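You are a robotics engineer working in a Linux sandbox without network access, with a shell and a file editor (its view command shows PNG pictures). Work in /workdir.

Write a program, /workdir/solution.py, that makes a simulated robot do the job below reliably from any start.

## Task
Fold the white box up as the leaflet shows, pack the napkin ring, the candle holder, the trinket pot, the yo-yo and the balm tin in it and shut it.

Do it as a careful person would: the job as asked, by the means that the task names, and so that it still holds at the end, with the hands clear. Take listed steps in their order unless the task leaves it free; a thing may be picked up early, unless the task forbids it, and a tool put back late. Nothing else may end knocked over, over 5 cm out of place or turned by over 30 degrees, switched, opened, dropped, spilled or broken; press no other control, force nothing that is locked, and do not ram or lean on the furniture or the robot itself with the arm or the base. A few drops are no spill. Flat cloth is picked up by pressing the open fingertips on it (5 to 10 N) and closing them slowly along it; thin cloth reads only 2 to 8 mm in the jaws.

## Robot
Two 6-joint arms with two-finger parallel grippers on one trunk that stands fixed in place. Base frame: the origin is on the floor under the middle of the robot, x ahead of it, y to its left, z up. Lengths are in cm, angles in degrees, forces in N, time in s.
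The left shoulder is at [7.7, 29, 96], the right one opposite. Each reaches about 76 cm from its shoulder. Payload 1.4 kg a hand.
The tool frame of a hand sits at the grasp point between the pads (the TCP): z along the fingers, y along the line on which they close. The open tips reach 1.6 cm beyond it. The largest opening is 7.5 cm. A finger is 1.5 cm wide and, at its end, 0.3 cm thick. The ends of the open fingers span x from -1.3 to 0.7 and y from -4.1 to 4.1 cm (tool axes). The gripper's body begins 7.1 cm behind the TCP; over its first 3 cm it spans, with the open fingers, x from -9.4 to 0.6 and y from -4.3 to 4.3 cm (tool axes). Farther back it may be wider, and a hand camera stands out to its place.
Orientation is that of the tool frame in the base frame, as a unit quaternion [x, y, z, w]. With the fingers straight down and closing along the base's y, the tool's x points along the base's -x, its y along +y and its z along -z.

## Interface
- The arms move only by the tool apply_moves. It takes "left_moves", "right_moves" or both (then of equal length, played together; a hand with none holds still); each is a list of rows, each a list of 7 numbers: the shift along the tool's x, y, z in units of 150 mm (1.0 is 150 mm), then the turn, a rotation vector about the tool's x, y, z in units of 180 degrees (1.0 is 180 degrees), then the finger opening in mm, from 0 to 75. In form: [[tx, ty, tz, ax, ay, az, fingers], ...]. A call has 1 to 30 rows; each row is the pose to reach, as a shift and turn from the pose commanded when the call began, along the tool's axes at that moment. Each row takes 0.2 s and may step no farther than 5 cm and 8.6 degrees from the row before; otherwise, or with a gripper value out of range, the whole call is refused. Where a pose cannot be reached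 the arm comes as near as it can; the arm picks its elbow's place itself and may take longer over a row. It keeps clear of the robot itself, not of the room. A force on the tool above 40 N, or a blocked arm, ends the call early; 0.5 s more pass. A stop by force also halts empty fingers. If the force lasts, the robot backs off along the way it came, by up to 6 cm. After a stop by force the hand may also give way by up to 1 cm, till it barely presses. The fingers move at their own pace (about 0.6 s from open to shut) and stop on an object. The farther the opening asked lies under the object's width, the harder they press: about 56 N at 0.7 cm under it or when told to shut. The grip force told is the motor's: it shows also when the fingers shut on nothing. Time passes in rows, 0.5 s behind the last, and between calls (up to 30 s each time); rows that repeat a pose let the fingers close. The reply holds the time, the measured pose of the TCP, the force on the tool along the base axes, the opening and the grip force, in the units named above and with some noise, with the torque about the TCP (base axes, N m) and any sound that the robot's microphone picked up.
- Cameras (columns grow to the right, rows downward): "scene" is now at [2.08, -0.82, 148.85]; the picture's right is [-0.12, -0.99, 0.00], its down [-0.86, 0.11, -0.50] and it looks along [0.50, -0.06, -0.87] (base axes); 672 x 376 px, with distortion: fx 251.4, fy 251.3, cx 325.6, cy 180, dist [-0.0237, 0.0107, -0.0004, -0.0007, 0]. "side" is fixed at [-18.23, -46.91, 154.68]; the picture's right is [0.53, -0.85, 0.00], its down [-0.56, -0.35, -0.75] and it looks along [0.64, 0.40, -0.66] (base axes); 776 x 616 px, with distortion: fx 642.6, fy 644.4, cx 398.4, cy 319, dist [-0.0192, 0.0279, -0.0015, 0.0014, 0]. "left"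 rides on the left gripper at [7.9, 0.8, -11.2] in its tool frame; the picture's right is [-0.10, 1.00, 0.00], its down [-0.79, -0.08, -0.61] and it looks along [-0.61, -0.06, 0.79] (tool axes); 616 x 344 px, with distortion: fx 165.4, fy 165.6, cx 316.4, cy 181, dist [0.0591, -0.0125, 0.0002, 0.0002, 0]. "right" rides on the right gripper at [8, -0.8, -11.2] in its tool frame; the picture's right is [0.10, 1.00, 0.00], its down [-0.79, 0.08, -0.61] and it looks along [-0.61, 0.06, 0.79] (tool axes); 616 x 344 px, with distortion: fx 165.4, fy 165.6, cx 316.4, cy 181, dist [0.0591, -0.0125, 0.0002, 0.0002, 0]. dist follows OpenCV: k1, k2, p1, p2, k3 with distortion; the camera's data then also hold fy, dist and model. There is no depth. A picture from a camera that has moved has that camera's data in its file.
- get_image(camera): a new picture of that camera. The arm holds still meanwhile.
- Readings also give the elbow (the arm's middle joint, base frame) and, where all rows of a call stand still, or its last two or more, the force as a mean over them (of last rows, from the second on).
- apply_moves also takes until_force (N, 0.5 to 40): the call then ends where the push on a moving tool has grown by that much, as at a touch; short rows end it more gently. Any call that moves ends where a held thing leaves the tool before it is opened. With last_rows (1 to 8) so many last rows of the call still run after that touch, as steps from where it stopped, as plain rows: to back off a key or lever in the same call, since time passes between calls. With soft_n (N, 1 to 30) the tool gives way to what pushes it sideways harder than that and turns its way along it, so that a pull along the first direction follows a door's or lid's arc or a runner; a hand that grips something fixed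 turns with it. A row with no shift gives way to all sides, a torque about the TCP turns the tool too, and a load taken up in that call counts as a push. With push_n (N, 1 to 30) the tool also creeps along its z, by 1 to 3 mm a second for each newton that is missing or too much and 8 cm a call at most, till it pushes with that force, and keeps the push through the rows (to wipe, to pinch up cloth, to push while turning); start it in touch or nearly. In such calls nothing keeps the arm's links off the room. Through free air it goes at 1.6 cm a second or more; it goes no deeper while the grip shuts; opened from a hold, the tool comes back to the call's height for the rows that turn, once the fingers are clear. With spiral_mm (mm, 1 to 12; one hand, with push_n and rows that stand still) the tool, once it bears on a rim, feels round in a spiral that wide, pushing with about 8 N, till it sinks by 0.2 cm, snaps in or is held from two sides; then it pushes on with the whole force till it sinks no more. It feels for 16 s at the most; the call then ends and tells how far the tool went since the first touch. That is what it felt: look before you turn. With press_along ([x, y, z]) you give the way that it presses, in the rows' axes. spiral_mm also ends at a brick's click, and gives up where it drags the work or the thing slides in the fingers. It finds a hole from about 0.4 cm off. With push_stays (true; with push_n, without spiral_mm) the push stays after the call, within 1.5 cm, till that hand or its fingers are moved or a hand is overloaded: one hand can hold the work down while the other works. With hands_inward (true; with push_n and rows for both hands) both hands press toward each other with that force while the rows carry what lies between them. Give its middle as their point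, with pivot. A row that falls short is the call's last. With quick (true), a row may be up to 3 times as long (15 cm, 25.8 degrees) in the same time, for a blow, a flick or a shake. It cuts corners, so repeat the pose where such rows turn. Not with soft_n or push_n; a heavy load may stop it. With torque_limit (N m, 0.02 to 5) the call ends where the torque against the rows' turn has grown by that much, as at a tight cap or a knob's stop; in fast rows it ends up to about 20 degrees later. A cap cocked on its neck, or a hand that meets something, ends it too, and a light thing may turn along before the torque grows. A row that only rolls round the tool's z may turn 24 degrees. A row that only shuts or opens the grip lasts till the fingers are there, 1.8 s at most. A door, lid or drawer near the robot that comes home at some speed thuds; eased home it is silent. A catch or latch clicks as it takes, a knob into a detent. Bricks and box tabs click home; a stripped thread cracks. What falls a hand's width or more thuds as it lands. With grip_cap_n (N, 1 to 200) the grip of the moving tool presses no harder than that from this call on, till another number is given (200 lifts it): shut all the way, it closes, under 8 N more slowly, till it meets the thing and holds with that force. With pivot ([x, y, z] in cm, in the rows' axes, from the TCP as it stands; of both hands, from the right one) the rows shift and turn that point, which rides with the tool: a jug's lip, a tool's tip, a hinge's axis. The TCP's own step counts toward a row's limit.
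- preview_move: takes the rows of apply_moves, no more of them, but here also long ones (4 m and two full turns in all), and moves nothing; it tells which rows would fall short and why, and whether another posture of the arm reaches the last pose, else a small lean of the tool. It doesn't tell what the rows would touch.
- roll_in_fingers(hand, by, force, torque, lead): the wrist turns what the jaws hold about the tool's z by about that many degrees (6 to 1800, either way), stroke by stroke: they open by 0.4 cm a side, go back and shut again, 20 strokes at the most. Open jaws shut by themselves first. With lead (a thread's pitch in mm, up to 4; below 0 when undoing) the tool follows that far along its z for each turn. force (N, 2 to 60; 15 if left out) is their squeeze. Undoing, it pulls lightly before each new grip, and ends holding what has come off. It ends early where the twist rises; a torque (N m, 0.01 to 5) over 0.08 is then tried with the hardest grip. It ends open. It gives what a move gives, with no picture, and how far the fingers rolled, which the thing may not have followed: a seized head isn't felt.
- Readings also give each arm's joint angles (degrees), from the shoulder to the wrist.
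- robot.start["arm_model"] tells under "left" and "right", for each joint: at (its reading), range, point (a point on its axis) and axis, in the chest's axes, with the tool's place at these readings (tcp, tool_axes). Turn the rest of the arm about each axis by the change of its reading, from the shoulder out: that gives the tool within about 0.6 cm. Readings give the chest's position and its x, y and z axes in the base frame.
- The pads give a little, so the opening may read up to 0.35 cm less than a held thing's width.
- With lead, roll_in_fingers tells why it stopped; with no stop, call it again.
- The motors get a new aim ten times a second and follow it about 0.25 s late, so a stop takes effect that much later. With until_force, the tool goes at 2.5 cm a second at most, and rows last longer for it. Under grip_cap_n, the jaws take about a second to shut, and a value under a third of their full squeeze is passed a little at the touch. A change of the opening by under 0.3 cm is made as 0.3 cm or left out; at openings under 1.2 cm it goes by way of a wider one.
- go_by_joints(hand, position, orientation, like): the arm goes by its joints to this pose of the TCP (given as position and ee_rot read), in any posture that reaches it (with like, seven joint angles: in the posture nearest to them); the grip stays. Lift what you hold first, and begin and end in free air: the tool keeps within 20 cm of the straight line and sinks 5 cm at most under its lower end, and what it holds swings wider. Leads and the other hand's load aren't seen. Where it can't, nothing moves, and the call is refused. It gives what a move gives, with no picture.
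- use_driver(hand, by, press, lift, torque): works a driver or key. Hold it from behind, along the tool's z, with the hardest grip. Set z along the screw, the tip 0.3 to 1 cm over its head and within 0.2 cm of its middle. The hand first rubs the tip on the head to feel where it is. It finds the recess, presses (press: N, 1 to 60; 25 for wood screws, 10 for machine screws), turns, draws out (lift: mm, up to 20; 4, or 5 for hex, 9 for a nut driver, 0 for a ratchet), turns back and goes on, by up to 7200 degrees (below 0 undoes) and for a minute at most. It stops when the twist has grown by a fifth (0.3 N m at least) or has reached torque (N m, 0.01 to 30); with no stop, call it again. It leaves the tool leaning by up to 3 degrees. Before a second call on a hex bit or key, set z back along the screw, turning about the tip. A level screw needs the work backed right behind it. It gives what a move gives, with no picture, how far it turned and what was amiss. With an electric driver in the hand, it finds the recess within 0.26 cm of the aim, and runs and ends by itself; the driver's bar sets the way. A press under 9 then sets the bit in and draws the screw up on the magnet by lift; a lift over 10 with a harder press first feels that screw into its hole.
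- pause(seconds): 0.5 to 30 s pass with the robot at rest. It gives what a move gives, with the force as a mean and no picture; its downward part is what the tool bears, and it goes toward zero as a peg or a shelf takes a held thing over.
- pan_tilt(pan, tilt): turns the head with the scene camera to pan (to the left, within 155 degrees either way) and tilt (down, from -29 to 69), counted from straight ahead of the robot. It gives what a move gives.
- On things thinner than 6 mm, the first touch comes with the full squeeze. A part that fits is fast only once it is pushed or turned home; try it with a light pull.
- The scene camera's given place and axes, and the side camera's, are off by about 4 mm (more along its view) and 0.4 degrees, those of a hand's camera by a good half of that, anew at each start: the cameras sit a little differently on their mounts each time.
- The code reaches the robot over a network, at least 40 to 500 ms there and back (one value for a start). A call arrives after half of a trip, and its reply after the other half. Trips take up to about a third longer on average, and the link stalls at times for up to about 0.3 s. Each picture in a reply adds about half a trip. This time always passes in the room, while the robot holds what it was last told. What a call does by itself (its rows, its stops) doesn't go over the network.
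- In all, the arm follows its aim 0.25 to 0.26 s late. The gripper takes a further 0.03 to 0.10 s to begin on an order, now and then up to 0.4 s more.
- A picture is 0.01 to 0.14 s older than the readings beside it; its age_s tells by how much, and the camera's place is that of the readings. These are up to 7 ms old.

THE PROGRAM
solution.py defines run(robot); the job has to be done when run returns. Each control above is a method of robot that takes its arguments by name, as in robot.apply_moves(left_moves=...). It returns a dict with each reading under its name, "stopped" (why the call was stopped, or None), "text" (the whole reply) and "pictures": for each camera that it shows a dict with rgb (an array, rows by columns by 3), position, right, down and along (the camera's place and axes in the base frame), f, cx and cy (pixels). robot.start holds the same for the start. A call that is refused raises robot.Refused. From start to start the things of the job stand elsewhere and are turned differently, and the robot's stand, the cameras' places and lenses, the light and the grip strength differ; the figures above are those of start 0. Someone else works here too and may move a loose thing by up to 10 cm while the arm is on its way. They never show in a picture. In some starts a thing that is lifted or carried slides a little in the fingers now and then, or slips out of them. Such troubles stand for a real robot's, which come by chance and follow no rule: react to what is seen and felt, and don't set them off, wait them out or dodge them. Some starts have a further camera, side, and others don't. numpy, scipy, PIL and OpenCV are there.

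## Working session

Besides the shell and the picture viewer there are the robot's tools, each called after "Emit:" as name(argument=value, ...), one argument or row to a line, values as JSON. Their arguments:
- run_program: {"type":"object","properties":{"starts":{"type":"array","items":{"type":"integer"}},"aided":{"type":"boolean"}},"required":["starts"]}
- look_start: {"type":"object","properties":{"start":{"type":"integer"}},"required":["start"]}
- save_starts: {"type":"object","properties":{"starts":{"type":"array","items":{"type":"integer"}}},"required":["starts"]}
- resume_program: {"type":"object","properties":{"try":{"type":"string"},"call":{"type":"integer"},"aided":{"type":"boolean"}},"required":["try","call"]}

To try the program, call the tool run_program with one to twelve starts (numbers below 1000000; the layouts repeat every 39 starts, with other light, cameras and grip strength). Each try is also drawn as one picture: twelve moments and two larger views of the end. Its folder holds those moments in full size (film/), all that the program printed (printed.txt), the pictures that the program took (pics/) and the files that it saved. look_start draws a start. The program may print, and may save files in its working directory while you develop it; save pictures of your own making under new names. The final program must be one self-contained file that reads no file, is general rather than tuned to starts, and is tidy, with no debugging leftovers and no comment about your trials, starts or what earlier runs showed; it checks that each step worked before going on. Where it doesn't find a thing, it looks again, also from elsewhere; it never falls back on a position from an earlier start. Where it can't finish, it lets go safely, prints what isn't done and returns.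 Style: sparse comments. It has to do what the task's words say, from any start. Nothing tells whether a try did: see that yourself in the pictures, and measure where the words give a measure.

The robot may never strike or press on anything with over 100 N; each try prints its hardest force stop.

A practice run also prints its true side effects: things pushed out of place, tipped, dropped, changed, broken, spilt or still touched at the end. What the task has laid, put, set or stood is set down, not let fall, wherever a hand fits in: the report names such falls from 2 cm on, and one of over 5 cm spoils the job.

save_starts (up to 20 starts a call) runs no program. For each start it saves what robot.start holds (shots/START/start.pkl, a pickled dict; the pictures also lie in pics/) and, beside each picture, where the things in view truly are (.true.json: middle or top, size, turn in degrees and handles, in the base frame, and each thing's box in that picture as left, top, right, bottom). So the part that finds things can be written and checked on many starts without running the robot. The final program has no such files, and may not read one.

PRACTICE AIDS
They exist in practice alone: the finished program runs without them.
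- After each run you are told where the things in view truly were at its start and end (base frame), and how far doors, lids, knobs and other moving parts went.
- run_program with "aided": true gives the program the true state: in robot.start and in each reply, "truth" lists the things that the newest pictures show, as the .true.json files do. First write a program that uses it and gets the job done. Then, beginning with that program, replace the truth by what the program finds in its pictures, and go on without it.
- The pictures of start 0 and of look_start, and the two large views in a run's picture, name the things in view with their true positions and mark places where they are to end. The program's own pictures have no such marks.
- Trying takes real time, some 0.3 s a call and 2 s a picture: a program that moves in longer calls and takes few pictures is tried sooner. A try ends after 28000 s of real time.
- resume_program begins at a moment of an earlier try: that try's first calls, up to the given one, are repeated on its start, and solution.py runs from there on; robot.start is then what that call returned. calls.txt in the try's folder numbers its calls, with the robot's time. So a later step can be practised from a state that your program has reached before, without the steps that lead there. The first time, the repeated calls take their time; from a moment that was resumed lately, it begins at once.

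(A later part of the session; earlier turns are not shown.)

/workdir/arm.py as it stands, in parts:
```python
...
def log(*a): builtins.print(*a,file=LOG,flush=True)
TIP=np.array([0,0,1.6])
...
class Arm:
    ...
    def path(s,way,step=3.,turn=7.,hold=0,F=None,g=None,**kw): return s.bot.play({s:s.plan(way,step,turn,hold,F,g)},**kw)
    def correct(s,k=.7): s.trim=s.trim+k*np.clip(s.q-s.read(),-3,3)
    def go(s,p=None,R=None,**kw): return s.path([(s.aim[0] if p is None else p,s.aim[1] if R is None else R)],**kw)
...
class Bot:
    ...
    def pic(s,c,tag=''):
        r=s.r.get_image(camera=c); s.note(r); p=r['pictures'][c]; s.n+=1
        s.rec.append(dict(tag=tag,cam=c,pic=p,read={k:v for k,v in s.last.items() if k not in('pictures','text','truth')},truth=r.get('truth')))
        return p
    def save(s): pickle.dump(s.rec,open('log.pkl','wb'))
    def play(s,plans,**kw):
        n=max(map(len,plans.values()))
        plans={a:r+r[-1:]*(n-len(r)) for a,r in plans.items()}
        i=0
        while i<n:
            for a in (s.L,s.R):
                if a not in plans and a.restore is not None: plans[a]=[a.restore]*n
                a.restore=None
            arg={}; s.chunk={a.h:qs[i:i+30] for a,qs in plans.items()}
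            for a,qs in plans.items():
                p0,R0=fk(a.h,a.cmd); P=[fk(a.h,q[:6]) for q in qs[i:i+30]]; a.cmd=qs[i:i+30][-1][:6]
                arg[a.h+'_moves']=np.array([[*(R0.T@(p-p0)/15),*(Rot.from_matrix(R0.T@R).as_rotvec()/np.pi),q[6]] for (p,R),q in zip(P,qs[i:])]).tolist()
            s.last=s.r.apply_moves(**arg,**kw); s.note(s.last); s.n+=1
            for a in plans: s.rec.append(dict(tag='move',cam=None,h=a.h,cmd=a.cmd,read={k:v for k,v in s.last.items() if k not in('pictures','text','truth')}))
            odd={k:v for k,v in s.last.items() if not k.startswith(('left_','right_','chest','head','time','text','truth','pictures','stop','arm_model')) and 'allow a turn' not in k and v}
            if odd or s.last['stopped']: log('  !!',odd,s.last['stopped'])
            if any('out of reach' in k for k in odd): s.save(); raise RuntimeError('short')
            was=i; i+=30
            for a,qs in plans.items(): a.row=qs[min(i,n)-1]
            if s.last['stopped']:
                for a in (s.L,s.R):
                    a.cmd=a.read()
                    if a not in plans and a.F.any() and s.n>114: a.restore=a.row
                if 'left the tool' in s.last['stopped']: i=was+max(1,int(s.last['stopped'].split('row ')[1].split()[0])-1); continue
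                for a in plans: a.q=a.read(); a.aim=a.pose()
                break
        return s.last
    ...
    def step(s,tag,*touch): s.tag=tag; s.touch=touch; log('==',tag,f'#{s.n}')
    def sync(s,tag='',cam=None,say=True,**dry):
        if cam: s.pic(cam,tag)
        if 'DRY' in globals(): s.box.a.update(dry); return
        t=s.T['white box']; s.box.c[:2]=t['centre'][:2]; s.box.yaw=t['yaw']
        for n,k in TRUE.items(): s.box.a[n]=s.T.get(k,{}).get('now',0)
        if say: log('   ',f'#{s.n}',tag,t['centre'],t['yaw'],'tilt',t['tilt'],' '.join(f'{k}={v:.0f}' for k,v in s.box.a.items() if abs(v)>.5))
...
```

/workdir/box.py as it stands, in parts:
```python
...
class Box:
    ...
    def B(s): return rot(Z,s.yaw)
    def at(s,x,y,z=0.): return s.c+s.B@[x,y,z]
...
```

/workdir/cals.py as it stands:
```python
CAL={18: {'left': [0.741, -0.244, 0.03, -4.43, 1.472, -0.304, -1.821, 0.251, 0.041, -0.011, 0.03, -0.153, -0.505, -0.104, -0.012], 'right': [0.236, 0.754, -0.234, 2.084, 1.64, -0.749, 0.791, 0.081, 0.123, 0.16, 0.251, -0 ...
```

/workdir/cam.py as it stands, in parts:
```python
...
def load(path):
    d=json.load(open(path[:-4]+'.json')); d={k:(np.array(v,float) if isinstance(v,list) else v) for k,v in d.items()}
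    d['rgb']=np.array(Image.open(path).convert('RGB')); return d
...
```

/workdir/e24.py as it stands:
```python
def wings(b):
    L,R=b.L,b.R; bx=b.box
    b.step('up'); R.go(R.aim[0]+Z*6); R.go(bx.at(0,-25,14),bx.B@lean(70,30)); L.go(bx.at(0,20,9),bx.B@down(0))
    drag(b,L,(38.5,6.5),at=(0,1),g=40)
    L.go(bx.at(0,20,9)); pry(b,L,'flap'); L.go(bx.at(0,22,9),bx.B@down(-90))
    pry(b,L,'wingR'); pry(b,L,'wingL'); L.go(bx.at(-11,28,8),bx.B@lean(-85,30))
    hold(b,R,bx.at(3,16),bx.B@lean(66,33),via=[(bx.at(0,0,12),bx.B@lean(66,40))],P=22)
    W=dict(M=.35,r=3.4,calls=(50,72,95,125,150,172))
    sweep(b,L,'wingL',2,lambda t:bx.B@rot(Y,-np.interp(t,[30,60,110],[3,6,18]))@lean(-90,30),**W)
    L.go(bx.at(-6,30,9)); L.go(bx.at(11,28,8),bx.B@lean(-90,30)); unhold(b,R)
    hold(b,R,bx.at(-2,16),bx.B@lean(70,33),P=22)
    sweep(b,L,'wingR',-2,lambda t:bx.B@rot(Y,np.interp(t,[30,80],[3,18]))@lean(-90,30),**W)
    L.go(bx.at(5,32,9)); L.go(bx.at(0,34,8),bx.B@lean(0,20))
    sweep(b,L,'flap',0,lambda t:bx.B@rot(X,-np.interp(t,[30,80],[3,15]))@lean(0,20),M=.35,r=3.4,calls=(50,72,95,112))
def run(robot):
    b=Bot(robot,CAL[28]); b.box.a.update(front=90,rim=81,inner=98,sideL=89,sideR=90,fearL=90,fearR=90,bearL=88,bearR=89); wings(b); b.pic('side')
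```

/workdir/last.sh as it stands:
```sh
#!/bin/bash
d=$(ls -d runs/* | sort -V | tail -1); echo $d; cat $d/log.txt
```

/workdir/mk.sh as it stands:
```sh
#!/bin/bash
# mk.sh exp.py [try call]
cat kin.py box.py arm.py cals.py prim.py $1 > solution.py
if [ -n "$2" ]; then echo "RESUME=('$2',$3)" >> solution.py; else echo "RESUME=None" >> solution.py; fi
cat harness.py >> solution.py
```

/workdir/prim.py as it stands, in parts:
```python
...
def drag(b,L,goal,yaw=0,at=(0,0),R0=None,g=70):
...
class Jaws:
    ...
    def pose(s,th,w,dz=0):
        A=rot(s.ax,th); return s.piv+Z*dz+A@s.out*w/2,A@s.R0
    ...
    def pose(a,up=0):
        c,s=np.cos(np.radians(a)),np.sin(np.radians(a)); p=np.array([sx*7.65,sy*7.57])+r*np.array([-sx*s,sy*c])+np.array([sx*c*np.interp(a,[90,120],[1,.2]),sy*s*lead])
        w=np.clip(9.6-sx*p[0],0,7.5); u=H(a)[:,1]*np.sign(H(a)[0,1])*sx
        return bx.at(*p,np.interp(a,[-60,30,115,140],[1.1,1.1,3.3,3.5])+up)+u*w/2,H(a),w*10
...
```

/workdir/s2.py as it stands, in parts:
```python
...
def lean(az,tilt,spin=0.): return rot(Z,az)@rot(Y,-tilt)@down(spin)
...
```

```bash
cd /workdir; cat col.py dry.py flatfit.py model.py cam.py tr.py cals.py; cat runs/038_start28/log.txt | tail -40
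```

```text
# offline clearance check (dev only)
import numpy as np
from scipy.spatial import cKDTree
exec(open('/workdir/kin.py').read()); exec(open('/workdir/box.py').read())
def grid(*r,k=.7): return np.stack(np.meshgrid(*[np.linspace(a,b,max(2,int(np.ceil((b-a)/k))+1)) for a,b in r]),-1).reshape(-1,len(r))
def shell(*r,k=1.):
    P=grid(*r,k=k); r=np.array(r); return P[(np.isclose(P,r[:,0])|np.isclose(P,r[:,1])).any(1)]
def finger():
    P=[]
    for h in np.arange(0,8.8,.5):
        t=np.interp(h,[0,2.2,7.1],[.3,.9,2.7]); P+=[[x,y,1.6-h] for x in np.arange(.7,max(-9.1,-.55-1.2*h),-.6) for y in(0,t)]
    return np.array(P)
FING=finger(); BODY=shell((-9.4,.6),(-4.3,4.3),(-10.1,-7.1))
def tube(a,b,r):
    a,b=np.array(a,float),np.array(b,float); d=unit(b-a); u=unit(np.cross(d,[.3,.5,.8])); v=np.cross(d,u)
    return np.array([a+d*t+r*(u*np.cos(f)+v*np.sin(f)) for t in np.arange(0,np.linalg.norm(b-a)+.5,1.5) for f in np.arange(0,6.28,.52)])
MOTOR=tube((-4.4,0,-10),(-4.4,0,-20),3.3)
SELF=[(0,.8,.3,5),(1,8.2,7.1,2.9),(2,1.5,.5,3),(3,-3.5,-5.8,6.7),(3,8.8,-12,1),(0,-23.8,1.6,9.3),(0,-5.5,-.7,4),(1,5.8,6.7,3.1),(2,-4.5,-2.4,3.6)]; SPH={}
SR=np.array([v[3] for v in SELF]); SK=np.array([v[0]==3 for v in SELF])
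def hand(h,p,R,w,q):
    s=SIDE[h]; cam=np.r_[shell((-1.5,1.5),(-1.5,1.5),(-1.5,1.5))+[8.4,.8*s,-12],tube((0,0,-14),(8,.8*s,-12.5),.6)]
    F=FING+[0,w/2,0]; P=fk(h,q,True)[2]
    parts={'fing':np.r_[F,F*[1,-1,1]],'body':np.r_[BODY,MOTOR],'cam':cam}
    parts={k:v@R.T+p for k,v in parts.items()}; off=p-fk(h,q)[0]
    A=rot(Z,-s*q[0])@rot(Y,q[1]+q[2]-90); W=A@rot(Y,q[3]); V=W@rot(Z,s*(q[4]-90))
    parts['arm']=np.r_[tube(P[2],P[3],3.3),tube(P[1],P[2],3.5),tube(P[3],P[3]+W[:,2]*9,3)]+off
    F=[(A,P[2]+off),(W,P[2]+off),(V,P[3]+off),(R,p)]; SPH[h]=np.array([F[k][1]+F[k][0]@[x,0,z] for k,x,z,r in SELF])
    return parts
def inside(poly,pts):
    poly=np.array(poly); r=np.zeros(len(pts),bool)
    for a,b in zip(poly,np.roll(poly,-1,0)):
        if a[1]!=b[1]: r^=((a[1]>pts[:,1])!=(b[1]>pts[:,1]))&(pts[:,0]<a[0]+(pts[:,1]-a[1])*(b[0]-a[0])/(b[1]-a[1]))
    return r
PP={}
for n,v in PANELS.items():
    p=np.array(v[3]); g=grid(*zip(p.min(0)+.01,p.max(0)-.01),k=.5); g=g[inside(p,g)]; PP[n]=np.c_[g,0*g[:,0]]
def check(H,box,ignore,out,moving):
    def note(k,d,what): 
        if d<out.get(k,(9,))[0]: out[k]=(round(float(d),1),what)
    A={h:np.concatenate(list(H[h].values())) for h in H}
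    if np.linalg.norm(H['left']['fing'][0]-H['right']['fing'][0])<45:
        t=cKDTree(A['right'])
        for k,P in H['left'].items(): note('hands',t.query(P,distance_upper_bound=9)[0].min(),'L'+k)
    note('self',(np.linalg.norm(SPH['left'][:,None]-SPH['right'][None],axis=2)-SR[:,None]-SR[None]+50*(SK[:,None]&SK[None])).min(),'')
    F=box.frames(); T={n:cKDTree(PP[n]@F[n][0].T+F[n][1]) for n in PANELS if n not in ignore and abs(F[n][0][2,2])<.99 or n not in ignore and (PP[n][0]@F[n][0].T+F[n][1])[2]>75}
    for h in moving:
        for k,P in H[h].items():
            d=np.maximum(0,np.c_[P[:,0]-17.3,abs(P[:,1])-45.5,abs(P[:,2]-86.5)-3]); note('plat',np.linalg.norm(d,axis=1).min(),h[0]+k)
            if k!='fing': note('table',P[:,2].min()-74,h[0]+k)
            for n,t in T.items(): note('box',t.query(P,distance_upper_bound=4)[0].min()-.15,h[0]+k+'/'+n)
import sys,pickle,os,copy,numpy as np
from scipy.spatial.transform import Rotation as Rot
import tr,col
s=int(sys.argv[1]); src=open('solution.py').read(); ONLY=sys.argv[2] if len(sys.argv)>2 else None
OUT={}
class Fake:
    class Refused(Exception): pass
    def __init__(f):
        f.start=tr.start(s); f.start['truth']=list(tr.truth(s).values())
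        if os.environ.get('FROM'):
            n,c=os.environ['FROM'].split(':'); f.start=pickle.load(open(f'/workdir/runs/{n}/tape.pkl','rb'))[int(c)][2]
        f.now=dict(f.start); f.now.pop('truth',0); f.pics=tr.start(s)['pictures']
    def apply_moves(f,**kw):
        r=dict(f.now); r['stopped']=None; b=G['BOT']; P={}
        for h in('left','right'):
            rows=kw.get(h+'_moves'); R=Rot.from_quat(r[h+'_ee_rot']); p=np.array(r[h+'_position'])
            if not rows: P[h]=None; continue
            assert len(rows)<=30
            A=np.array([[0]*7]+rows); assert np.linalg.norm(np.diff(A[:,:3],axis=0),axis=1).max()*15<=5,'step'
            Q=Rot.from_rotvec(A[:,3:6]*np.pi); assert np.degrees((Q[:-1].inv()*Q[1:]).magnitude()).max()<=8.6,'turn'
            P[h]=[(p+R.apply(a[:3]*15),(R*q).as_matrix(),a[6]/10) for a,q in zip(A[1:],Q[1:])]
            r[h+'_position']=list(P[h][-1][0]); r[h+'_ee_rot']=list((R*Q[-1]).as_quat()); r[h+'_width']=A[-1,6]/10; n=len(rows)
        if ONLY is not None and b.tag.startswith(tuple(ONLY.split(','))):
            o=OUT.setdefault(b.tag,{})
            for i in range(n-1,-1,-2):
                H={}
                for a in(b.L,b.R):
                    q,w=(b.chunk[a.h][i][7:],b.chunk[a.h][i][6]/10) if P[a.h] else (a.q,a.g/10)
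                    m=min((q-col.LIM[:,0]).min(),(col.LIM[:,1]-q).min())
                    if P[a.h] and m<o.get('lim',(99,))[0]: o['lim']=(round(float(m)),a.h[0]+str(np.minimum(q-col.LIM[:,0],col.LIM[:,1]-q).argmin()+1))
                    p,R=col.fk(a.h,q+a.off); H[a.h]=col.hand(a.h,p+a.shift,R,w,q+a.off)
                col.check(H,b.box,b.touch,o,[h for h in P if P[h]])
        r['time_s']+=n*.2+.8; f.now=r; return r
    def get_image(f,camera): return dict(f.now,pictures={camera:f.pics.get(camera)})
    def pause(f,seconds): return f.now
    def pan_tilt(f,**k): return f.now
os.makedirs('/tmp/dry',exist_ok=True); os.chdir('/tmp/dry'); G={'DRY':1}; exec(compile(src,'/workdir/solution.py','exec'),G); G['RESUME']=None; f=Fake(); G['run'](f)
t=open('log.txt').read()
for k,o in OUT.items(): print(f'{k:14}',' '.join(f'{a} {d}({w})' for a,(d,w) in o.items() if d<(12 if a=='lim' else 3)))
print('dry ok, t=',round(f.now['time_s'])) if 'Traceback' not in t else print('\n'.join(l for l in t.splitlines() if '^^' not in l and '~~' not in l and 'def ' not in l)[-1000:])
exec(open('kin.py').read()); exec(open('model.py').read())
from scipy.optimize import least_squares
from cam import rect
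import pickle
def inside(poly,pts):
    poly=np.array(poly); r=np.zeros(len(pts),bool)
    for a,b in zip(poly,np.roll(poly,-1,0)):
        if a[1]!=b[1]: r^=((a[1]>pts[:,1])!=(b[1]>pts[:,1]))&(pts[:,0]<a[0]+(pts[:,1]-a[1])*(b[0]-a[0])/(b[1]-a[1]))
    return r
def outline():
    P=[];N=[]
    for n,(_,_,_,poly) in PANELS.items():
        poly=np.array(poly)
        for a,b in zip(poly,np.roll(poly,-1,0)):
            L=np.linalg.norm(b-a)
            if L<.5: continue
            for t in np.arange(.2,L-.19,.3): P.append(a+(b-a)*t/L); N.append([(b-a)[1]/L,-(b-a)[0]/L])
    P=np.array(P);N=np.array(N); k=np.ones(len(P),bool)
    for n,v in PANELS.items(): k&=~inside(v[3],P+N*.5)
    return P[k],N[k]
def moved(c,x):
    R=Rot.from_rotvec(np.radians(x[3:])).as_matrix(); d=dict(c); d['position']=c['position']+x[:3]
    for k in('right','down','along'): d[k]=R@c[k]
    return d
def fitcam(c,o,yaw,x0=None):
    P,N=outline(); R=rot(Z,yaw); W=np.c_[P,0*P[:,0]]@R.T+o; WN=np.c_[N,0*N[:,0]]@R.T
    g=cv2.GaussianBlur(c['rgb'][...,2].astype(np.float32),(0,0),.7); x=np.zeros(6) if x0 is None else x0; H,Wd=g.shape
    for rad in [25,18,10,6,3,2,2]:
        d=moved(c,x); uv=proj(d,W); T=np.cross(WN,Z); t=proj(d,W+.05*T)-uv; n=np.c_[-t[:,1],t[:,0]]; n/=np.linalg.norm(n,axis=1)[:,None]
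        n*=np.sign(np.sum(n*(proj(d,W+.05*WN)-uv),1))[:,None]
        Q=(W-d['position']); ok=(uv[:,0]>3)&(uv[:,0]<Wd-4)&(uv[:,1]>3)&(uv[:,1]<H-4)&(Q@d['along']>.38*np.linalg.norm(Q,axis=1))
        s=np.arange(-rad-3,rad+3.01,.25); pts=uv[:,None]+s[None,:,None]*n[:,None]
        I=map_coordinates(g,[pts[...,1],pts[...,0]],order=1,mode='nearest'); G=I[:,:-8]-I[:,8:]; sm=s[4:-4]
        j=G[:,8:-8].argmax(1)+8; i=np.arange(len(j)); ok&=G[i,j]>30
        rr=map_coordinates(c['rgb'][...,0].astype(float),[(uv+(sm[j]+4)[:,None]*n)[:,1],(uv+(sm[j]+4)[:,None]*n)[:,0]],order=1,mode='nearest'); ok&=rr>70
        w=np.clip(np.stack([G[i,j+k] for k in range(-4,5)],1)-.6*G[i,j][:,None],0,None); off=sm[j]+.25*(w@np.arange(-4,5))/(w.sum(1)+1e-9)
        tgt=uv+off[:,None]*n
        f=lambda x:np.r_[np.sum((proj(moved(c,x),W[ok])-tgt[ok])*n[ok],1),x[:3]*.3,x[3:]*.1]
        x=least_squares(f,x,loss='cauchy',f_scale=max(.5,rad/5)).x
    r=f(x)[:-6]
    return x,np.median(abs(r)),ok.sum()
if __name__=='__main__':
    np.set_printoptions(precision=2,suppress=True,linewidth=170)
    from mont import *
    log=pickle.load(open('runs/004_start18/log.pkl','rb')); ims=[]
    o=np.array([43.16,14.33,74.3])
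    for e in log:
        if e['tag']=='leaflet' or e['cam']=='side': continue
        c=e['pic']; x,m,n=fitcam(c,o,-.1); h=e['cam']
        p=np.array(e['read'][h+'_position']); R=Rot.from_quat(e['read'][h+'_ee_rot']).as_matrix(); D=Rot.from_rotvec(np.radians(x[3:])).as_matrix()
        tip=p+R[:,2]*1.6; dt=c['position']+x[:3]+D@(tip-c['position'])-tip
        print(h,p,'cam',x[:3],'rot',x[3:],'tool',R.T@x[3:],'tip',dt,'tool',R.T@dt,round(m,2),n)
        d=moved(c,x); im=rect(d,o,rot(Z,-.1)@X,rot(Z,-.1)@Y,(-14,14),(-20,33),24).copy()
        for v in PANELS.values(): cv2.polylines(im,[np.round((np.array(v[3])*[1,-1]+[14,33])*24).astype(np.int32)],True,(255,0,0),1)
        ims.append(im)
    mont([ims[0],ims[7],ims[10]],3)
import cv2
from scipy.ndimage import map_coordinates
CARD = 0.3
def whole(half): return half + [(-x, y) for x, y in half[::-1]]
def build_panels():
    # name: parent, point on the crease, crease axis, outline in the flat blank
    P = {
        'floor': (None, None, None, whole([(7.65, -7.9), (7.65, 7.9)])),
        'front': ('floor', (0, -7.9), -X, whole([(7.75, -13.02), (7.75, -7.9)])),
        'rim': ('front', (0, -13.02), -X, whole([(7.4, -13.69), (7.4, -13.02)])),
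        'inner': ('rim', (0, -13.69), -X, whole([(2.4, -18.75), (2.6, -19.03), (5.75, -19.03), (5.95, -18.75), (7.15, -18.75), (7.4, -13.69)])),
        'back': ('floor', (0, 7.9), X, whole([(7.65, 7.9), (7.65, 13.02)])),
        'lid': ('back', (0, 13.02), X, whole([(7.2, 13.02), (7.2, 27.8)])),
        'flap': ('lid', (0, 27.8), X, whole([(6.85, 27.8), (5.6, 32.05)])),
    }
    for s, n in ((-1, 'L'), (1, 'R')):
        m = lambda pts: [(s * x, y) for x, y in pts][::s]
        P['side' + n] = ('floor', (s * 7.65, 0), -s * Y, m([(7.65, -7.57), (12.77, -7.57), (12.77, 7.57), (7.65, 7.57)]))
        P['fear' + n] = ('side' + n, (0, -7.57), -X, m([(7.95, -13.65), (11.6, -13.65), (12.6, -11.7), (12.6, -7.57), (7.95, -7.57)]))
        P['bear' + n] = ('side' + n, (0, 7.57), X, m([(7.95, 7.57), (12.6, 7.57), (12.6, 11.5), (11.6, 13.45), (7.95, 13.45)]))
        P['wing' + n] = ('lid', (s * 7.2, 0), -s * Y, m([(7.2, 13.7), (8.3, 14.1), (9.6, 15.1), (10.7, 16.6), (11.5, 18.2), (11.5, 25.5), (7.2, 27.2)]))
    return P
PANELS = build_panels()
def proj(c,P):
    Q=(np.asarray(P,float)-c['position'])@np.array([c['right'],c['down'],c['along']]).T
    x,y=Q[...,0]/Q[...,2],Q[...,1]/Q[...,2]; k1,k2,p1,p2,k3=c['dist']; r=x*x+y*y; d=1+k1*r+k2*r*r+k3*r**3
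    return np.stack([c['f']*(x*d+2*p1*x*y+p2*(r+2*x*x))+c['cx'],c['fy']*(y*d+p1*(r+2*y*y)+2*p2*x*y)+c['cy']],-1)
import numpy as np, cv2, json
from PIL import Image
def load(path):
    d=json.load(open(path[:-4]+'.json')); d={k:(np.array(v,float) if isinstance(v,list) else v) for k,v in d.items()}
    d['rgb']=np.array(Image.open(path).convert('RGB')); return d
def proj(c,P):
    X=(np.asarray(P,float)-c['position'])@np.array([c['right'],c['down'],c['along']]).T
    x,y=X[...,0]/X[...,2],X[...,1]/X[...,2]; k1,k2,p1,p2,k3=c['dist']; r=x*x+y*y; d=1+k1*r+k2*r*r+k3*r**3
    return np.stack([c['f']*(x*d+2*p1*x*y+p2*(r+2*x*x))+c['cx'],c['fy']*(y*d+p1*(r+2*y*y)+2*p2*x*y)+c['cy']],-1)
def rect(c,o,ex,ey,xr,yr,k):
    xs=np.arange(xr[0],xr[1],1/k);ys=np.arange(yr[1],yr[0],-1/k)
    P=o+xs[None,:,None]*ex+ys[:,None,None]*ey
    uv=proj(c,P).astype(np.float32)
    return cv2.remap(c['rgb'],uv[...,0],uv[...,1],cv2.INTER_CUBIC)
import json,pickle,numpy as np
def truth(s):
    T={}
    for c in ['scene','left','right','side']:
        try: d=json.load(open(f'/workdir/shots/{s}/pics/000_{c}.true.json'))
        except: continue
        for t in d['things']: T.setdefault(t['name'],t)
    return T
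def start(s): return pickle.load(open(f'/workdir/shots/{s}/start.pkl','rb'))
CAL={18: {'left': [0.741, -0.244, 0.03, -4.43, 1.472, -0.304, -1.821, 0.251, 0.041, -0.011, 0.03, -0.153, -0.505, -0.104, -0.012], 'right': [0.236, 0.754, -0.234, 2.084, 1.64, -0.749, 0.791, 0.081, 0.123, 0.16, 0.251, -0.058, -0.102, -0.05, -0.052]}, 22: {'left': [-0.732, -0.115, 0.439, 3.462, -1.082, 1.528, 1.635, 0.136, -0.394, -0.095, -0.068, 0.042, 0.055, 0.115, 0.023], 'right': [-0.223, 1.941, -0.988, 3.744, 0.011, -2.263, 1.251, -0.33, 0.127, -0.046, 0.051, -0.14, -0.364, -0.518, -0.017]}, 28: {'left': [-0.021, -0.246, 0.906, 1.298, 0.952, 2.101, 1.039, 0.042, -0.093, -0.152, -0.033, -0.243, -0.023, -0.121, 0.01], 'right': [0.873, 0.187, 0.173, 0.855, 3.566, 2.615, 0.411, 0.139, 0.169, 0.112, -0.024, -0.017, -0.052, -0.024, 0.007]}, 1: {'left': [0.401, -0.663, 2.195, 1.025, 1.768, 4.613, 1.813, 0.021, 0.211, 0.073, -0.081, -0.49, 0.17, 0.015, 0.027], 'right': [-1.182, 0.369, 0.72, -1.691, -2.577, -1.053, -0.593, -0.057, 0.016, -0.112, -0.0, -0.122, -0.077, -0.503, 0.004]}}
  140 > 141.1 side 78.6 [-2.6, -5.3, 2.2]
  pinch > 166.2 side 86.1 [4.6, 3.9, -2.7] 1.43 0.1
    #108 ear [38.6, 19.5, 74.1] 8.0 tilt 0 inner=18 sideL=88 fearL=88 bearL=88 sideR=89 fearR=-38 bearR=89
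== ear fearR #108
  40 > 32.2 side 89.5 [6.8, 2.1, -0.2]
  100 > 97.9 side 85.4 [-5.8, -5.1, 1.7]
  140 > 137.8 side 79.4 [-7.7, -5.6, 1.5]
  pinch > 165.3 side 91.3 [-7.3, -5.8, -0.3] 1.54 0.1
    #114 ear [38.3, 19.4, 74.1] 6.0 tilt 0 inner=18 sideL=88 fearL=88 bearL=88 sideR=90 fearR=91 bearR=89
== front #115
  !! {} stopped in row 3 (right hand): the force on the tool passed its limit at 58 N (the readings are from after the stop); the commanded pose is now the measured one
(20, 35, 3.8, 30, 0) front 0.6 rim 12.0 inner 47.7 sideL 87.7 sideR 89.7 fearL 88.4 fearR 90.8 w 0.0 0.0 [-0.1, -5.5, -1.7] [ -2.3  -16.54   4.66] [-1.8, 1.4, 28.3]
(50, 45, 3.4, 32, 2) front 33.5 rim 14.3 inner 61.5 sideL 87.7 sideR 89.7 fearL 88.4 fearR 90.8 w 1.98 0.0 [-3.5, -5.4, 1.9] [ -1.74 -12.47   7.47] [-2.3, 1.0, 27.8]
(80, 50, 3.2, 35, 5) front 69.5 rim 11.6 inner 60.6 sideL 87.7 sideR 89.7 fearL 88.4 fearR 90.2 w 4.97 0.1 [-1.3, -1.6, 3.8] [-1.51 -8.64  7.37] [-2.3, 1.5, 27.0]
(90, 85, 3.4, 35, 6.2) front 90.5 rim 12.1 inner 66.5 sideL 87.7 sideR 89.7 fearL 90.1 fearR 90.2 w 6.18 0.5 [-2.6, -4.0, 4.0] [-1.38 -6.01  5.34] [-2.1, 1.1, 27.9]
(90, 110, 3.6, 25, 5.2) front 90.5 rim 12.0 inner 91.1 sideL 87.7 sideR 89.7 fearL 90.0 fearR 90.2 w 5.06 0.5 [-0.3, -2.4, 2.9] [-1.09 -5.9   4.25] [-3.0, 2.8, 26.8]
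(90, 135, 3.6, 12, 3.7) front 87.6 rim 7.5 inner 125.6 sideL 87.6 sideR 89.7 fearL 89.4 fearR 90.2 w 3.67 0.5 [-1.4, -2.9, 3.2] [-1.12 -6.4   3.16] [-1.0, 1.4, 27.6]
shut front 90.5 rim 14.8 inner 134.4 sideL 88.0 sideR 89.7 fearL 89.9 fearR 90.2 w 2.4 7.5 [0.4, -3.7, 0.2] [-1.15 -6.81  2.97] [-0.6, 1.7, 28.5]
hard front 90.7 rim 51.1 inner 125.4 sideL 88.9 sideR 89.7 fearL 90.0 fearR 90.0 w 0.9 39.7 [1.5, -4.7, -1.3] [-1.22 -7.44  2.97] [-2.0, 1.6, 28.3]
soft front 90.6 rim 56.4 inner 122.5 sideL 89.0 sideR 89.7 fearL 90.0 fearR 90.0 w 0.84 35.8 [0.1, -5.1, 2.5] [-1.25 -7.5   2.87] [-1.9, 2.2, 27.5]
== seat #126
on front 90.6 rim 57.5 inner 121.7 sideL 89.0 sideR 90.1 fearL 90.0 fearR 90.0 w 0.81 35.0 [-1.0, -4.0, 2.8] [-1.21 -7.58  2.88] [-0.5, -0.5, 3.0]
 275.2  left aim [ 6.55 -6.71  5.6 ] err [-0.08  0.15 -0.04] dq [ 0.03  0.17 -0.15  0.35  0.4   0.33] F [-0.5, -0.5, 3.0] w 0.0 38.8
8 front 90.6 rim 57.9 inner 121.4 sideL 89.0 sideR 90.1 fearL 90.0 fearR 90.0 w 0.81 35.5 [0.2, -3.5, 3.2] [-1.21 -7.57  2.88] [0.6, -1.4, 12.0]
 277.0  left aim [ 6.55 -6.71  5.6 ] err [-0.15  0.14 -0.17] dq [0.08 0.18 0.19 0.01 0.4  0.38] F [0.6, -1.4, 12.0] w 0.0 38.1
16 front 90.5 rim 58.2 inner 121.1 sideL 89.0 sideR 90.1 fearL 90.0 fearR 90.0 w 0.84 35.6 [0.3, -2.3, 2.6] [-1.19 -7.56  2.87] [-0.1, -2.1, 18.4]
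 278.8  left aim [ 6.55 -6.71  5.6 ] err [-0.18  0.2  -0.29] dq [-0.02  0.21  0.42 -0.22  0.29  0.45] F [-0.1, -2.1, 18.4] w 0.0 38.0
24 front 90.5 rim 58.6 inner 120.8 sideL 89.0 sideR 90.1 fearL 90.0 fearR 90.0 w 0.84 35.5 [-0.4, -3.0, 1.6] [-1.19 -7.56  2.87] [-1.3, -1.5, 24.0]
 280.6  left aim [ 6.55 -6.71  5.6 ] err [-0.3   0.23 -0.44] dq [-0.03  0.56  0.17  0.17  0.18  0.42] F [-1.3, -1.5, 24.0] w 0.0 38.5
g14 front 90.5 rim 70.1 inner 103.0 sideL 89.0 sideR 90.1 fearL 90.0 fearR 90.0 w 1.43 0.1 [-1.6, -1.5, 1.0] [-1.4  -7.33  2.74] [-1.4, -1.4, 24.1]
  !! {} stopped in row 7 (right hand): the held thing left the tool; the commanded pose is now the measured one
g10 front 90.3 rim 69.6 inner 110.5 sideL 88.9 sideR 90.0 fearL 89.8 fearR 89.8 w 0.86 51.9 [3.3, 2.4, -1.8] [-1.29 -7.59  2.74] [0.1, -3.0, 23.7]
g13 front 90.4 rim 69.0 inner 109.3 sideL 88.8 sideR 89.8 fearL 90.0 fearR 89.9 w 1.34 0.0 [2.4, 3.2, -1.6] [-1.48 -7.39  2.7 ] [-0.7, -1.5, 22.4]
  !! {} stopped in row 4 (right hand): the held thing left the tool; the commanded pose is now the measured one
g9 front 90.0 rim 69.3 inner 110.7 sideL 88.7 sideR 89.7 fearL 89.6 fearR 89.6 w 0.86 50.1 [5.2, 6.3, -2.4] [-1.63 -7.56  2.57] [-0.5, -3.0, 23.6]
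  !! {'heard': 'click, click'} None
g12 front 90.5 rim 82.6 inner 97.8 sideL 88.9 sideR 89.7 fearL 90.0 fearR 90.1 w 1.25 0.2 [2.1, 3.1, -1.8] [-1.71 -7.52  2.55] [-0.2, -2.1, 20.9]
g8 front 90.5 rim 82.7 inner 97.8 sideL 89.0 sideR 89.7 fearL 90.0 fearR 90.0 w 0.97 3.6 [2.2, 1.8, -0.4] [-1.71 -7.53  2.55] [-1.0, -2.6, 23.0]
off front 89.6 rim 82.6 inner 97.8 sideL 89.0 sideR 89.7 fearL 89.6 fearR 89.6 w 0.97 3.3 [1.0, 2.1, 0.5] [-1.72 -7.65  2.57] [4.2, -0.8, -0.3]
open front 89.5 rim 81.0 inner 98.1 sideL 89.0 sideR 89.7 fearL 89.6 fearR 89.6 w 3.45 0.1 [0.7, 0.0, -3.2] [-1.61 -7.46  2.92] [4.5, -0.8, -1.0]
```

```bash
cd /workdir; sed -i 's/ and s.n>114//' arm.py; ./mk.sh e24.py; FROM=038_start28:144 python3 dry.py 28 ''
```

```text
CRASH
up             hands 0.6(Lbody) plat 2.7(rcam)
drag           box -0.1(lfing/fearR) self 2.0()
pry flap       
pry wingR      
pry wingL      lim 2(l6)
all last):
  File "/workdir/solution.py", line 299, in run
    try: _run(t)
  File "/workdir/solution.py", line 278, in run
    b=Bot(robot,CAL[28]); b.box.a.update(front=90,rim=81,inner=98,sideL=89,sideR=90,fearL=90,fearR=90,bearL=88,bearR=89); wings(b); b.pic('side')
  File "/workdir/solution.py", line 269, in wings
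    hold(b,R,bx.at(3,16),bx.B@lean(66,33),via=[(bx.at(0,0,12),bx.B@lean(66,40))],P=22)
  File "/workdir/solution.py", line 204, in hold
    A.path([*via,(p+Z*9,R),(p+Z*1.2,R)],g=g,hold=1,grip_cap_n=200); A.path([(p+Z*.3,R)],step=.4); A.go(F=[0,0,-P],hold=3); A.show('holds',b.box.c)
  File "/workdir/solution.py", line 105, in path
  File "/workdir/solution.py", line 101, in plan
    q=s.joints(*p); s.lead=np.clip(s.lead+(q-s.q)*3,-LAG,LAG); s.q=q
  File "/workdir/solution.py", line 89, in joints
    if q is None or min((q-s.off-LIM[:,0]).min(),(LIM[:,1]-q+s.off).min())<0: log('UNREACHABLE',s.h,p,q); s.bot.save(); raise RuntimeError('unreachable')
RuntimeError: unreachable
```

```bash
cd /workdir; python3 -c "
import pickle
t=pickle.load(open('runs/038_start28/tape.pkl','rb'))
for x in t[144][2]['truth']:
    if 'white box ' not in x['name']: print(x)
print([x['name'] for x in t[144][2]['truth']])
print({k:v for k,v in t[144][2].items() if k not in('truth','pictures','text')})
"; cat s2.py | head -30
```

```text
{'name': 'white box', 'centre': [38.2, 19.7, 74.1], 'size': [15.3, 15.8, 0.3], 'yaw': 6.0, 'tilt': 0, 'foot_top_z': [74.0, 74.3]}
{'name': 'napkin ring', 'centre': [40.8, -13.0, 75.0], 'size': [4.6, 4.6, 2.0], 'yaw': -77.0, 'tilt': 0, 'foot_top_z': [74.0, 76.0]}
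{'name': 'candle holder', 'centre': [39.6, -25.4, 75.0], 'size': [5.4, 5.4, 2.1], 'yaw': 97.0, 'tilt': 0, 'foot_top_z': [74.0, 76.1]}
{'name': 'trinket pot', 'centre': [32.2, -9.9, 75.1], 'size': [4.4, 4.4, 2.2], 'yaw': 38.0, 'tilt': 0, 'foot_top_z': [74.0, 76.2]}
{'name': 'yo-yo', 'centre': [55.7, -17.6, 75.1], 'size': [5.0, 5.0, 2.2], 'yaw': -125.0, 'tilt': 0, 'foot_top_z': [74.0, 76.2]}
{'name': 'balm tin', 'centre': [47.3, -5.2, 74.9], 'size': [4.8, 4.8, 1.9], 'yaw': -77.0, 'tilt': 0, 'foot_top_z': [74.0, 75.9]}
['white box', 'napkin ring', 'white box inside', 'candle holder', 'trinket pot', 'yo-yo', 'balm tin', 'white box left front ear', 'white box inner wall', 'white box front wall', 'white box wall top', 'white box right front ear', 'white box left side', 'white box right back ear', 'white box right side', 'white box left back ear']
{'stopped': None, 'time_s': 303.6, 'left_position': [42.58, 23.73, 86.6], 'left_ee_rot': [0.674, 0.737, -0.03, 0.044], 'left_wrist_force': [4.5, -0.8, -1.0], 'left_torque': [0.05, -0.03, 0.09], 'left_width': 0.0, 'left_finger_force': 38.4, 'left_joint angles': [13.7, 26.1, 0.0, 97.9, 53.2, 84.6, -71.0], 'left_elbow': [19.2, 26.79, 119.68], 'right_position': [36.05, 12.23, 78.01], 'right_ee_rot': [-0.074, 0.937, 0.046, 0.337], 'right_wrist_force': [0.7, 0.0, -3.2], 'right_torque': [-0.01, -0.01, -0.02], 'right_width': 3.45, 'right_finger_force': 0.1, 'right_joint angles': [60.4, 48.1, 0.0, 88.1, 14.7, 118.4, 43.8], 'right_elbow': [16.7, -11.2, 113.6], "right joints allow a turn about the tool's z of": [70.0, -170.0], 'chest position': [0.01, -0.0, 96.0], 'chest axes': [[1.0, 0.0, 0.0], [0.0, 1.0, 0.0], [0.0, 0.0, 1.0]], 'head pan, tilt': [-8.4, 61.4], 'stops so far': '2, the hardest at 58 N'}
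import col,itertools,numpy as np,tr
from col import *
def lean(az,tilt,spin=0.): return rot(Z,az)@rot(Y,-tilt)@down(spin)
names=['napkin ring','candle holder','trinket pot','yo-yo','balm tin']
P=np.array([[tr.truth(s)[n]['centre'][:2] for n in names if n in tr.truth(s)] for s in range(39) if all(n in tr.truth(s) for n in names)])
print(P.shape); r=np.linalg.norm(P-[6,-30],axis=2); print('R radius',np.percentile(r,[0,10,25,50,75,90,97,100]).round(1)); rl=np.linalg.norm(P-[6,30],axis=2); print('min',np.percentile(np.minimum(r,rl),[0,10,25,50,75,90,97,100]).round(1))
print({n:sorted(set(tuple(tr.truth(s)[n]['size']) for s in range(39) if n in tr.truth(s))) for n in names})
print(sorted(set(tuple(tr.truth(s)['white box']['size']) for s in range(39) if 'white box' in tr.truth(s))))
bx=Box((0,0),0); bx.a.update(front=90,rim=82,inner=98,sideL=89,sideR=89,fearL=90,fearR=90,bearL=89,bearR=89); F=bx.frames()
T=cKDTree(np.concatenate([PP[n]@F[n][0].T+F[n][1] for n in PANELS if n not in('floor','back','lid','flap','wingL','wingR')]))
def clear(x,y,az,t,w=5.6):
    R=lean(az,t); p=bx.at(x,y,1.0+.7*np.sin(np.radians(t)))-R[:,2]*1.6; f=FING+[0,w/2,0]
    A=np.r_[f,f*[1,-1,1],BODY,shell((-1.5,1.5),(-1.5,1.5),(-1.5,1.5))+[8.4,-.8,-12]]@R.T+p
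    return T.query(A)[0].min()-.15
for x,y in((3.75,3.9),(-3.75,3.9),(3.75,-3.5),(-3.75,-3.5),(0,0)):
    print(x,y)
    for t in (0,15,25,35,43): print('  ',t,' '.join(f'{clear(x,y,az,t):5.1f}' for az in range(-45,136,15)))
print('az  ',' '.join(f'{a:5d}' for a in range(-45,136,15)))
```

```bash
cd /workdir; cat > e25.py <<'EOF'
ITEMS={'napkin ring':(2.3,2.0),'candle holder':(2.7,2.1),'trinket pot':(2.2,2.2),'yo-yo':(2.5,2.2),'balm tin':(2.4,1.9)}
def where(b,n):
    t=b.T[n]; return np.r_[t['centre'][:2],74.]
def rel(b,n): t=b.T[n]; return f"{n} {b.box.B.T@(np.array(t['centre'])-b.box.c)} tilt {t['tilt']}"
def pack(b,A,n,sx,sy,tilt=22):
    b.step('pack '+n); bx=b.box; r,h=ITEMS[n]; p=where(b,n); A.at=TIP; z=h-1.0
    d=p-[6,-30,0]; G=lean(np.degrees(np.arctan2(d[1],d[0])),tilt)
    A.path([(p+Z*10,G)],g=75,hold=1,grip_cap_n=15); b.pic(A.h); A.path([(p+Z*(h+1.5),G)],hold=2); A.correct(.7); A.go(p+Z*z,step=.8,hold=2)
    A.path([(p+Z*(z-.02),G)],g=0,hold=7,grip_cap_n=15); log('grip',b.last[A.h+'_width'],b.last[A.h+'_finger_force']); A.trim*=0
    x=sx*2.5; y={-1:-6.3+r,0:.35,1:7-r}[sy]; H=bx.B@lean(90,tilt)
    A.path([(p+Z*9,G),(bx.at(x,y,9),H)],hold=2); A.correct(.7); b.sync(say=False,cam=A.h); log(' over',rel(b,n),bx.B.T@(A.pose()[0]-bx.c))
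    A.path([(bx.at(x,y,z+1.2),H)],step=1.5,hold=2); A.correct(.5); A.go(bx.at(x,y,z+.3),step=.4,hold=2); log(' down',rel(b,n),bx.B.T@(A.pose()[0]-bx.c),b.last[A.h+'_wrist_force'])
    A.go(g=r*20+5,hold=4); A.go(bx.at(x,y,4.5),step=1.5); log(' free',rel(b,n))
    if sx:
        x0=x-sx*(r+1.1); A.go(bx.at(x0,y,4.5),g=0,hold=4); A.go(bx.at(x0,y,1.2),step=1,hold=1); A.go(bx.at(sx*(6.35-2*r-.45),y,1.2),step=.5,hold=2); log(' push',rel(b,n),bx.B.T@(A.pose()[0]-bx.c))
        A.go(bx.at(x0,y,1.5))
    A.go(bx.at(A.aim[0][0]-bx.c[0],y,10)); A.trim*=0; b.sync('packed')
def run(robot):
    b=Bot(robot,CAL[28]); b.box.a.update(front=90,rim=81,inner=98,sideL=89,sideR=90,fearL=90,fearR=90,bearL=88,bearR=89); L,R=b.L,b.R; bx=b.box
    b.step('up'); L.go(bx.at(3,12,12),bx.B@lean(-90,22)); R.go(R.aim[0]+Z*8); R.go(bx.at(0,-30,14),bx.B@lean(40,22))
    drag(b,L,(38.5,8),R0=lean(-90,22),g=55); L.go(bx.at(0,25,14)); b.pic('scene')
    for n,sx,sy in(('balm tin',1,1),('yo-yo',-1,1),('candle holder',1,-1),('napkin ring',-1,-1),('trinket pot',0,0)): pack(b,R,n,sx,sy)
    R.go(bx.at(0,-25,14)); b.pic('scene'); b.pic('side')
    for n in ITEMS: log(rel(b,n))
    b.save()
EOF
./mk.sh e25.py; FROM=038_start28:144 python3 dry.py 28 ''
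```

```text
up             plat 2.7(rcam) box 1.2(rfing/rim)
drag           box -0.1(lfing/fearL)
pack balm tin  box 0.1(rfing/rim)
pack yo-yo     box 0.6(rfing/sideL)
pack candle holder box 0.3(rfing/sideR)
pack napkin ring box 0.6(rfing/inner)
pack trinket pot plat 2.7(rcam)
dry ok, t= 459
```

```bash
cd /workdir; sed -i 's/drag(b,L,(38.5,8)/drag(b,L,(38.5,10)/' e25.py; ./mk.sh e25.py; FROM=038_start28:144 python3 dry.py 28 'pack'
```

```text
pack balm tin  box 0.4(rfing/bearR)
pack yo-yo     box 0.6(rfing/sideL)
pack candle holder box 0.3(rfing/sideR)
pack napkin ring box 0.6(rfing/inner)
pack trinket pot plat 2.7(rcam)
dry ok, t= 459
```

Emit:
resume_program(
  try="038_start28",
  call=144,
  aided=true,
)

```text
start 28: the program ran to its end; ended at 480 s after 92 calls; force stops 0; side effects: none; picture: runs/041_start28/film.png
truly, at the start (base frame, cm): white box middle [40.3, 21.9, 74.1], turned 8.0 degrees; napkin ring middle [40.8, -13.0, 75.0], turned -77.0 degrees; white box inside top [40.3, 22.1, 74.3], turned 8.0 degrees; candle holder middle [39.6, -25.4, 75.0], turned 97.0 degrees; trinket pot middle [32.2, -9.9, 75.1], turned 38.0 degrees; yo-yo middle [55.7, -17.6, 75.1], turned -125.0 degrees; balm tin middle [47.3, -5.2, 74.9], turned -77.0 degrees; white box left front ear middle [31.6, 10.2, 74.1], turned to -0.0 degrees (shut 90.0, open 0.0); white box left side middle [30.2, 20.6, 74.1], turned to -0.0 degrees (shut 90.0, open 0.0); white box front wall middle [41.7, 11.6, 74.1], turned to -0.0 degrees (shut 90.0, open 0.0); white box wall top middle [42.1, 8.7, 74.1], turned to -0.0 degrees (shut 90.0, open 0.0); white box inner wall middle [42.5, 5.9, 74.1], turned to -0.0 degrees (shut 90.0, open 0.0); white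 box left back ear middle [28.8, 30.9, 74.1], turned to 0.0 degrees (shut 90.0, open 0.0); white box back wall middle [38.9, 32.3, 74.1], turned to -0.0 degrees (shut 90.0, open 0.0); white box right front ear middle [51.8, 12.9, 74.1], turned to -0.0 degrees (shut 90.0, open 0.0); white box right side middle [50.4, 23.3, 74.1], turned to -0.0 degrees (shut 90.0, open 0.0)
truly, at the end (base frame, cm): white box middle [38.4, 9.8, 74.1], turned 2.0 degrees; napkin ring middle [34.5, 5.6, 75.3], turned -17.0 degrees; white box inside top [38.4, 10.0, 74.3], turned 2.0 degrees; candle holder middle [42.6, 6.4, 75.3], turned 180.0 degrees; trinket pot middle [38.4, 10.0, 75.4], turned 93.0 degrees; yo-yo middle [34.5, 14.2, 75.4], turned -46.0 degrees; balm tin middle [42.3, 14.7, 75.2], turned -15.0 degrees; white box lid flap middle [37.5, 39.7, 74.1], turned to 0.0 degrees (shut 90.0, open 0.0); white box lid middle [37.8, 30.2, 74.2], turned to -0.1 degrees (shut 90.0, open 0.0); white box left lid wing middle [28.6, 30.3, 74.2], turned to 0.1 degrees (shut 90.0, open 0.0); white box right lid wing middle [46.9, 30.8, 74.2], turned to 0.1 degrees (shut 90.0, open 0.0); white box wall top middle [38.6, 2.2, 79.3], turned to 80.9 degrees (shut 90.0, open 0.0); white box front wall middle [38.6, 1.9, 76.7], turned to 89.5 degrees (shut 90.0, open 0.0); white box back wall middle [38.1, 20.3, 74.2], turned to 0.1 degrees (shut 90.0, open 0.0); white box inner wall middle [38.6, 2.6, 76.8], turned to 98.2 degrees (shut 90.0, open 0.0); white box right front ear middle [43.4, 2.4, 76.7], turned to 89.6 degrees (shut 90.0, open 0.0)
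truly, parts that move: white box left front ear turns from 90 (shut) to 0 (open) degrees: -0 at the start, -0 to 90 on the way, 89.6 at the end; white box left side turns from 90 (shut) to 0 (open) degrees: -0 at the start, -0 to 89 on the way, 88.9 at the end; white box front wall turns from 90 (shut) to 0 (open) degrees: -0 at the start, -0 to 90.5 on the way, 89.5 at the end; white box wall top turns from 90 (shut) to 0 (open) degrees: -0 at the start, -0 to 82.7 on the way, 80.9 at the end; white box inner wall turns from 90 (shut) to 0 (open) degrees: -0 at the start, -0 to 120.8 on the way, 98.2 at the end; white box left back ear turns from 90 (shut) to 0 (open) degrees: 0 at the start, 0 to 88 on the way, 87.5 at the end; white box back wall turns from 90 (shut) to 0 (open) degrees: -0 at the start, -0 to 0.1 on the way, 0.1 at the end; white box right front ear turns from 90 (shut) to 0 (open) degrees: -0 at the start, -0 to 90.1 on the way, 89.6 at the end
```

```bash
cd /workdir; ./last.sh
```

```text
runs/041_start28
== up #0
== drag #3
    #11 dragged [38.4, 9.8, 74.1] 2.0 tilt 0 front=90 rim=81 inner=98 sideL=89 fearL=90 bearL=88 sideR=90 fearR=90 bearR=88
== pack balm tin #13
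grip 4.69 14.1
 over balm tin [2.26 4.62 9.4 ] tilt 1 [2.47 4.86 9.46]
 down balm tin [2.26 4.62 1.2 ] tilt 0 [2.45 4.77 1.29] [5.8, 5.2, 5.3]
 free balm tin [2.26 4.62 1.2 ] tilt 0
 push balm tin [3.77 4.67 1.2 ] tilt 0 [1.26 4.73 1.37]
    #29 packed [38.4, 9.8, 74.1] 2.0 tilt 0 front=90 rim=81 inner=98 sideL=89 fearL=90 bearL=88 sideR=90 fearR=90 bearR=88
== pack yo-yo #29
grip 4.88 13.6
 over yo-yo [-2.64  4.69  9.2 ] tilt 0 [-2.45  4.79  9.4 ]
 down yo-yo [-2.74  4.5   1.5 ] tilt 1 [-2.63  4.54  1.61] [-4.3, -5.2, 1.2]
 free yo-yo [-2.74  4.5   1.4 ] tilt 0
 push yo-yo [-3.74  4.53  1.4 ] tilt 0 [-0.8   4.4   1.07]
    #45 packed [38.4, 9.8, 74.1] 2.0 tilt 0 front=90 rim=81 inner=98 sideL=89 fearL=90 bearL=88 sideR=90 fearR=90 bearR=88
== pack candle holder #45
grip 5.32 11.2
 over candle holder [ 2.58 -3.59  9.1 ] tilt 1 [ 2.65 -3.57  9.12]
 down candle holder [ 2.38 -3.59  1.6 ] tilt 1 [ 2.33 -3.43  1.59] [-1.7, -1.7, 1.6]
 free candle holder [ 2.38 -3.59  1.3 ] tilt 0
 push candle holder [ 3.58 -3.53  1.3 ] tilt 0 [ 0.58 -3.45  1.34]
    #61 packed [38.4, 9.8, 74.1] 2.0 tilt 0 front=90 rim=81 inner=98 sideL=89 fearL=90 bearL=88 sideR=90 fearR=90 bearR=88
== pack napkin ring #61
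grip 4.38 15.8
 over napkin ring [-2.45 -4.12  9.3 ] tilt 1 [-2.4  -3.85  9.36]
 down napkin ring [-2.65 -4.21  1.3 ] tilt 1 [-2.71 -3.95  1.35] [-1.4, -1.3, 3.0]
 free napkin ring [-2.65 -4.21  1.3 ] tilt 0
 push napkin ring [-4.04 -4.06  1.3 ] tilt 0 [-1.35 -4.12  0.91]
    #77 packed [38.4, 9.8, 74.1] 2.0 tilt 0 front=90 rim=81 inner=98 sideL=89 fearL=90 bearL=88 sideR=90 fearR=90 bearR=88
== pack trinket pot #77
grip 4.36 9.3
 over trinket pot [0.01 0.2  9.1 ] tilt 0 [0.01 0.51 9.24]
 down trinket pot [0.01 0.2  1.5 ] tilt 0 [-0.14  0.49  1.66] [-0.9, -0.4, 1.2]
 free trinket pot [0.01 0.2  1.4 ] tilt 0
    #89 packed [38.4, 9.8, 74.1] 2.0 tilt 0 front=90 rim=81 inner=98 sideL=89 fearL=90 bearL=88 sideR=90 fearR=90 bearR=88
napkin ring [-4.04 -4.06  1.3 ] tilt 0
candle holder [ 4.08 -3.54  1.3 ] tilt 0
trinket pot [0.01 0.2  1.4 ] tilt 0
yo-yo [-3.74  4.53  1.4 ] tilt 0
balm tin [4.07 4.76 1.2 ] tilt 0
```

```bash
cd /workdir; ls runs/041_start28/pics | tail -5; cat mont.py crop.py; tail -3 runs/041_start28/calls.txt; python3 -c "
import pickle
t=pickle.load(open('runs/041_start28/tape.pkl','rb')); print(len(t),[x[0] for x in t[-4:]])"
```

```text
276_right.png
284_scene.json
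284_scene.png
285_side.json
285_side.png
import sys,glob
from PIL import Image, ImageDraw
def mont(ims,cols,out='v/a.png',k=1,labels=None):
    ims=[Image.open(i) if isinstance(i,str) else (i if isinstance(i,Image.Image) else Image.fromarray(i)) for i in ims]
    ims=[i.resize((int(i.width*k),int(i.height*k)),Image.LANCZOS) for i in ims]
    w=max(i.width for i in ims);h=max(i.height for i in ims)
    W=Image.new('RGB',(w*cols,h*((len(ims)+cols-1)//cols)))
    for j,i in enumerate(ims):
        W.paste(i,(w*(j%cols),h*(j//cols)))
        if labels: ImageDraw.Draw(W).text((w*(j%cols)+3,h*(j//cols)+2),str(labels[j]),fill=(255,255,0))
    W.save(out)
import sys,numpy as np
from cam import load,proj
from mont import mont
def crop(path,c=(39,20,80),w=110,h=90):
    d=load(path); u,v=proj(d,np.array(c,float)).astype(int); im=d['rgb']
    im=(255*(im/255.)**.6).astype(np.uint8)
    return im[max(0,v-h):v+h,max(0,u-w):u+w]
if __name__=='__main__': mont([crop(p) for p in sys.argv[1:]],min(3,len(sys.argv)-1),k=3 if len(sys.argv)<4 else 2)
234 478.7 s apply_moves
235 479.0 s get_image
236 479.4 s get_image
93 ['apply_moves', 'apply_moves', 'get_image', 'get_image']
```

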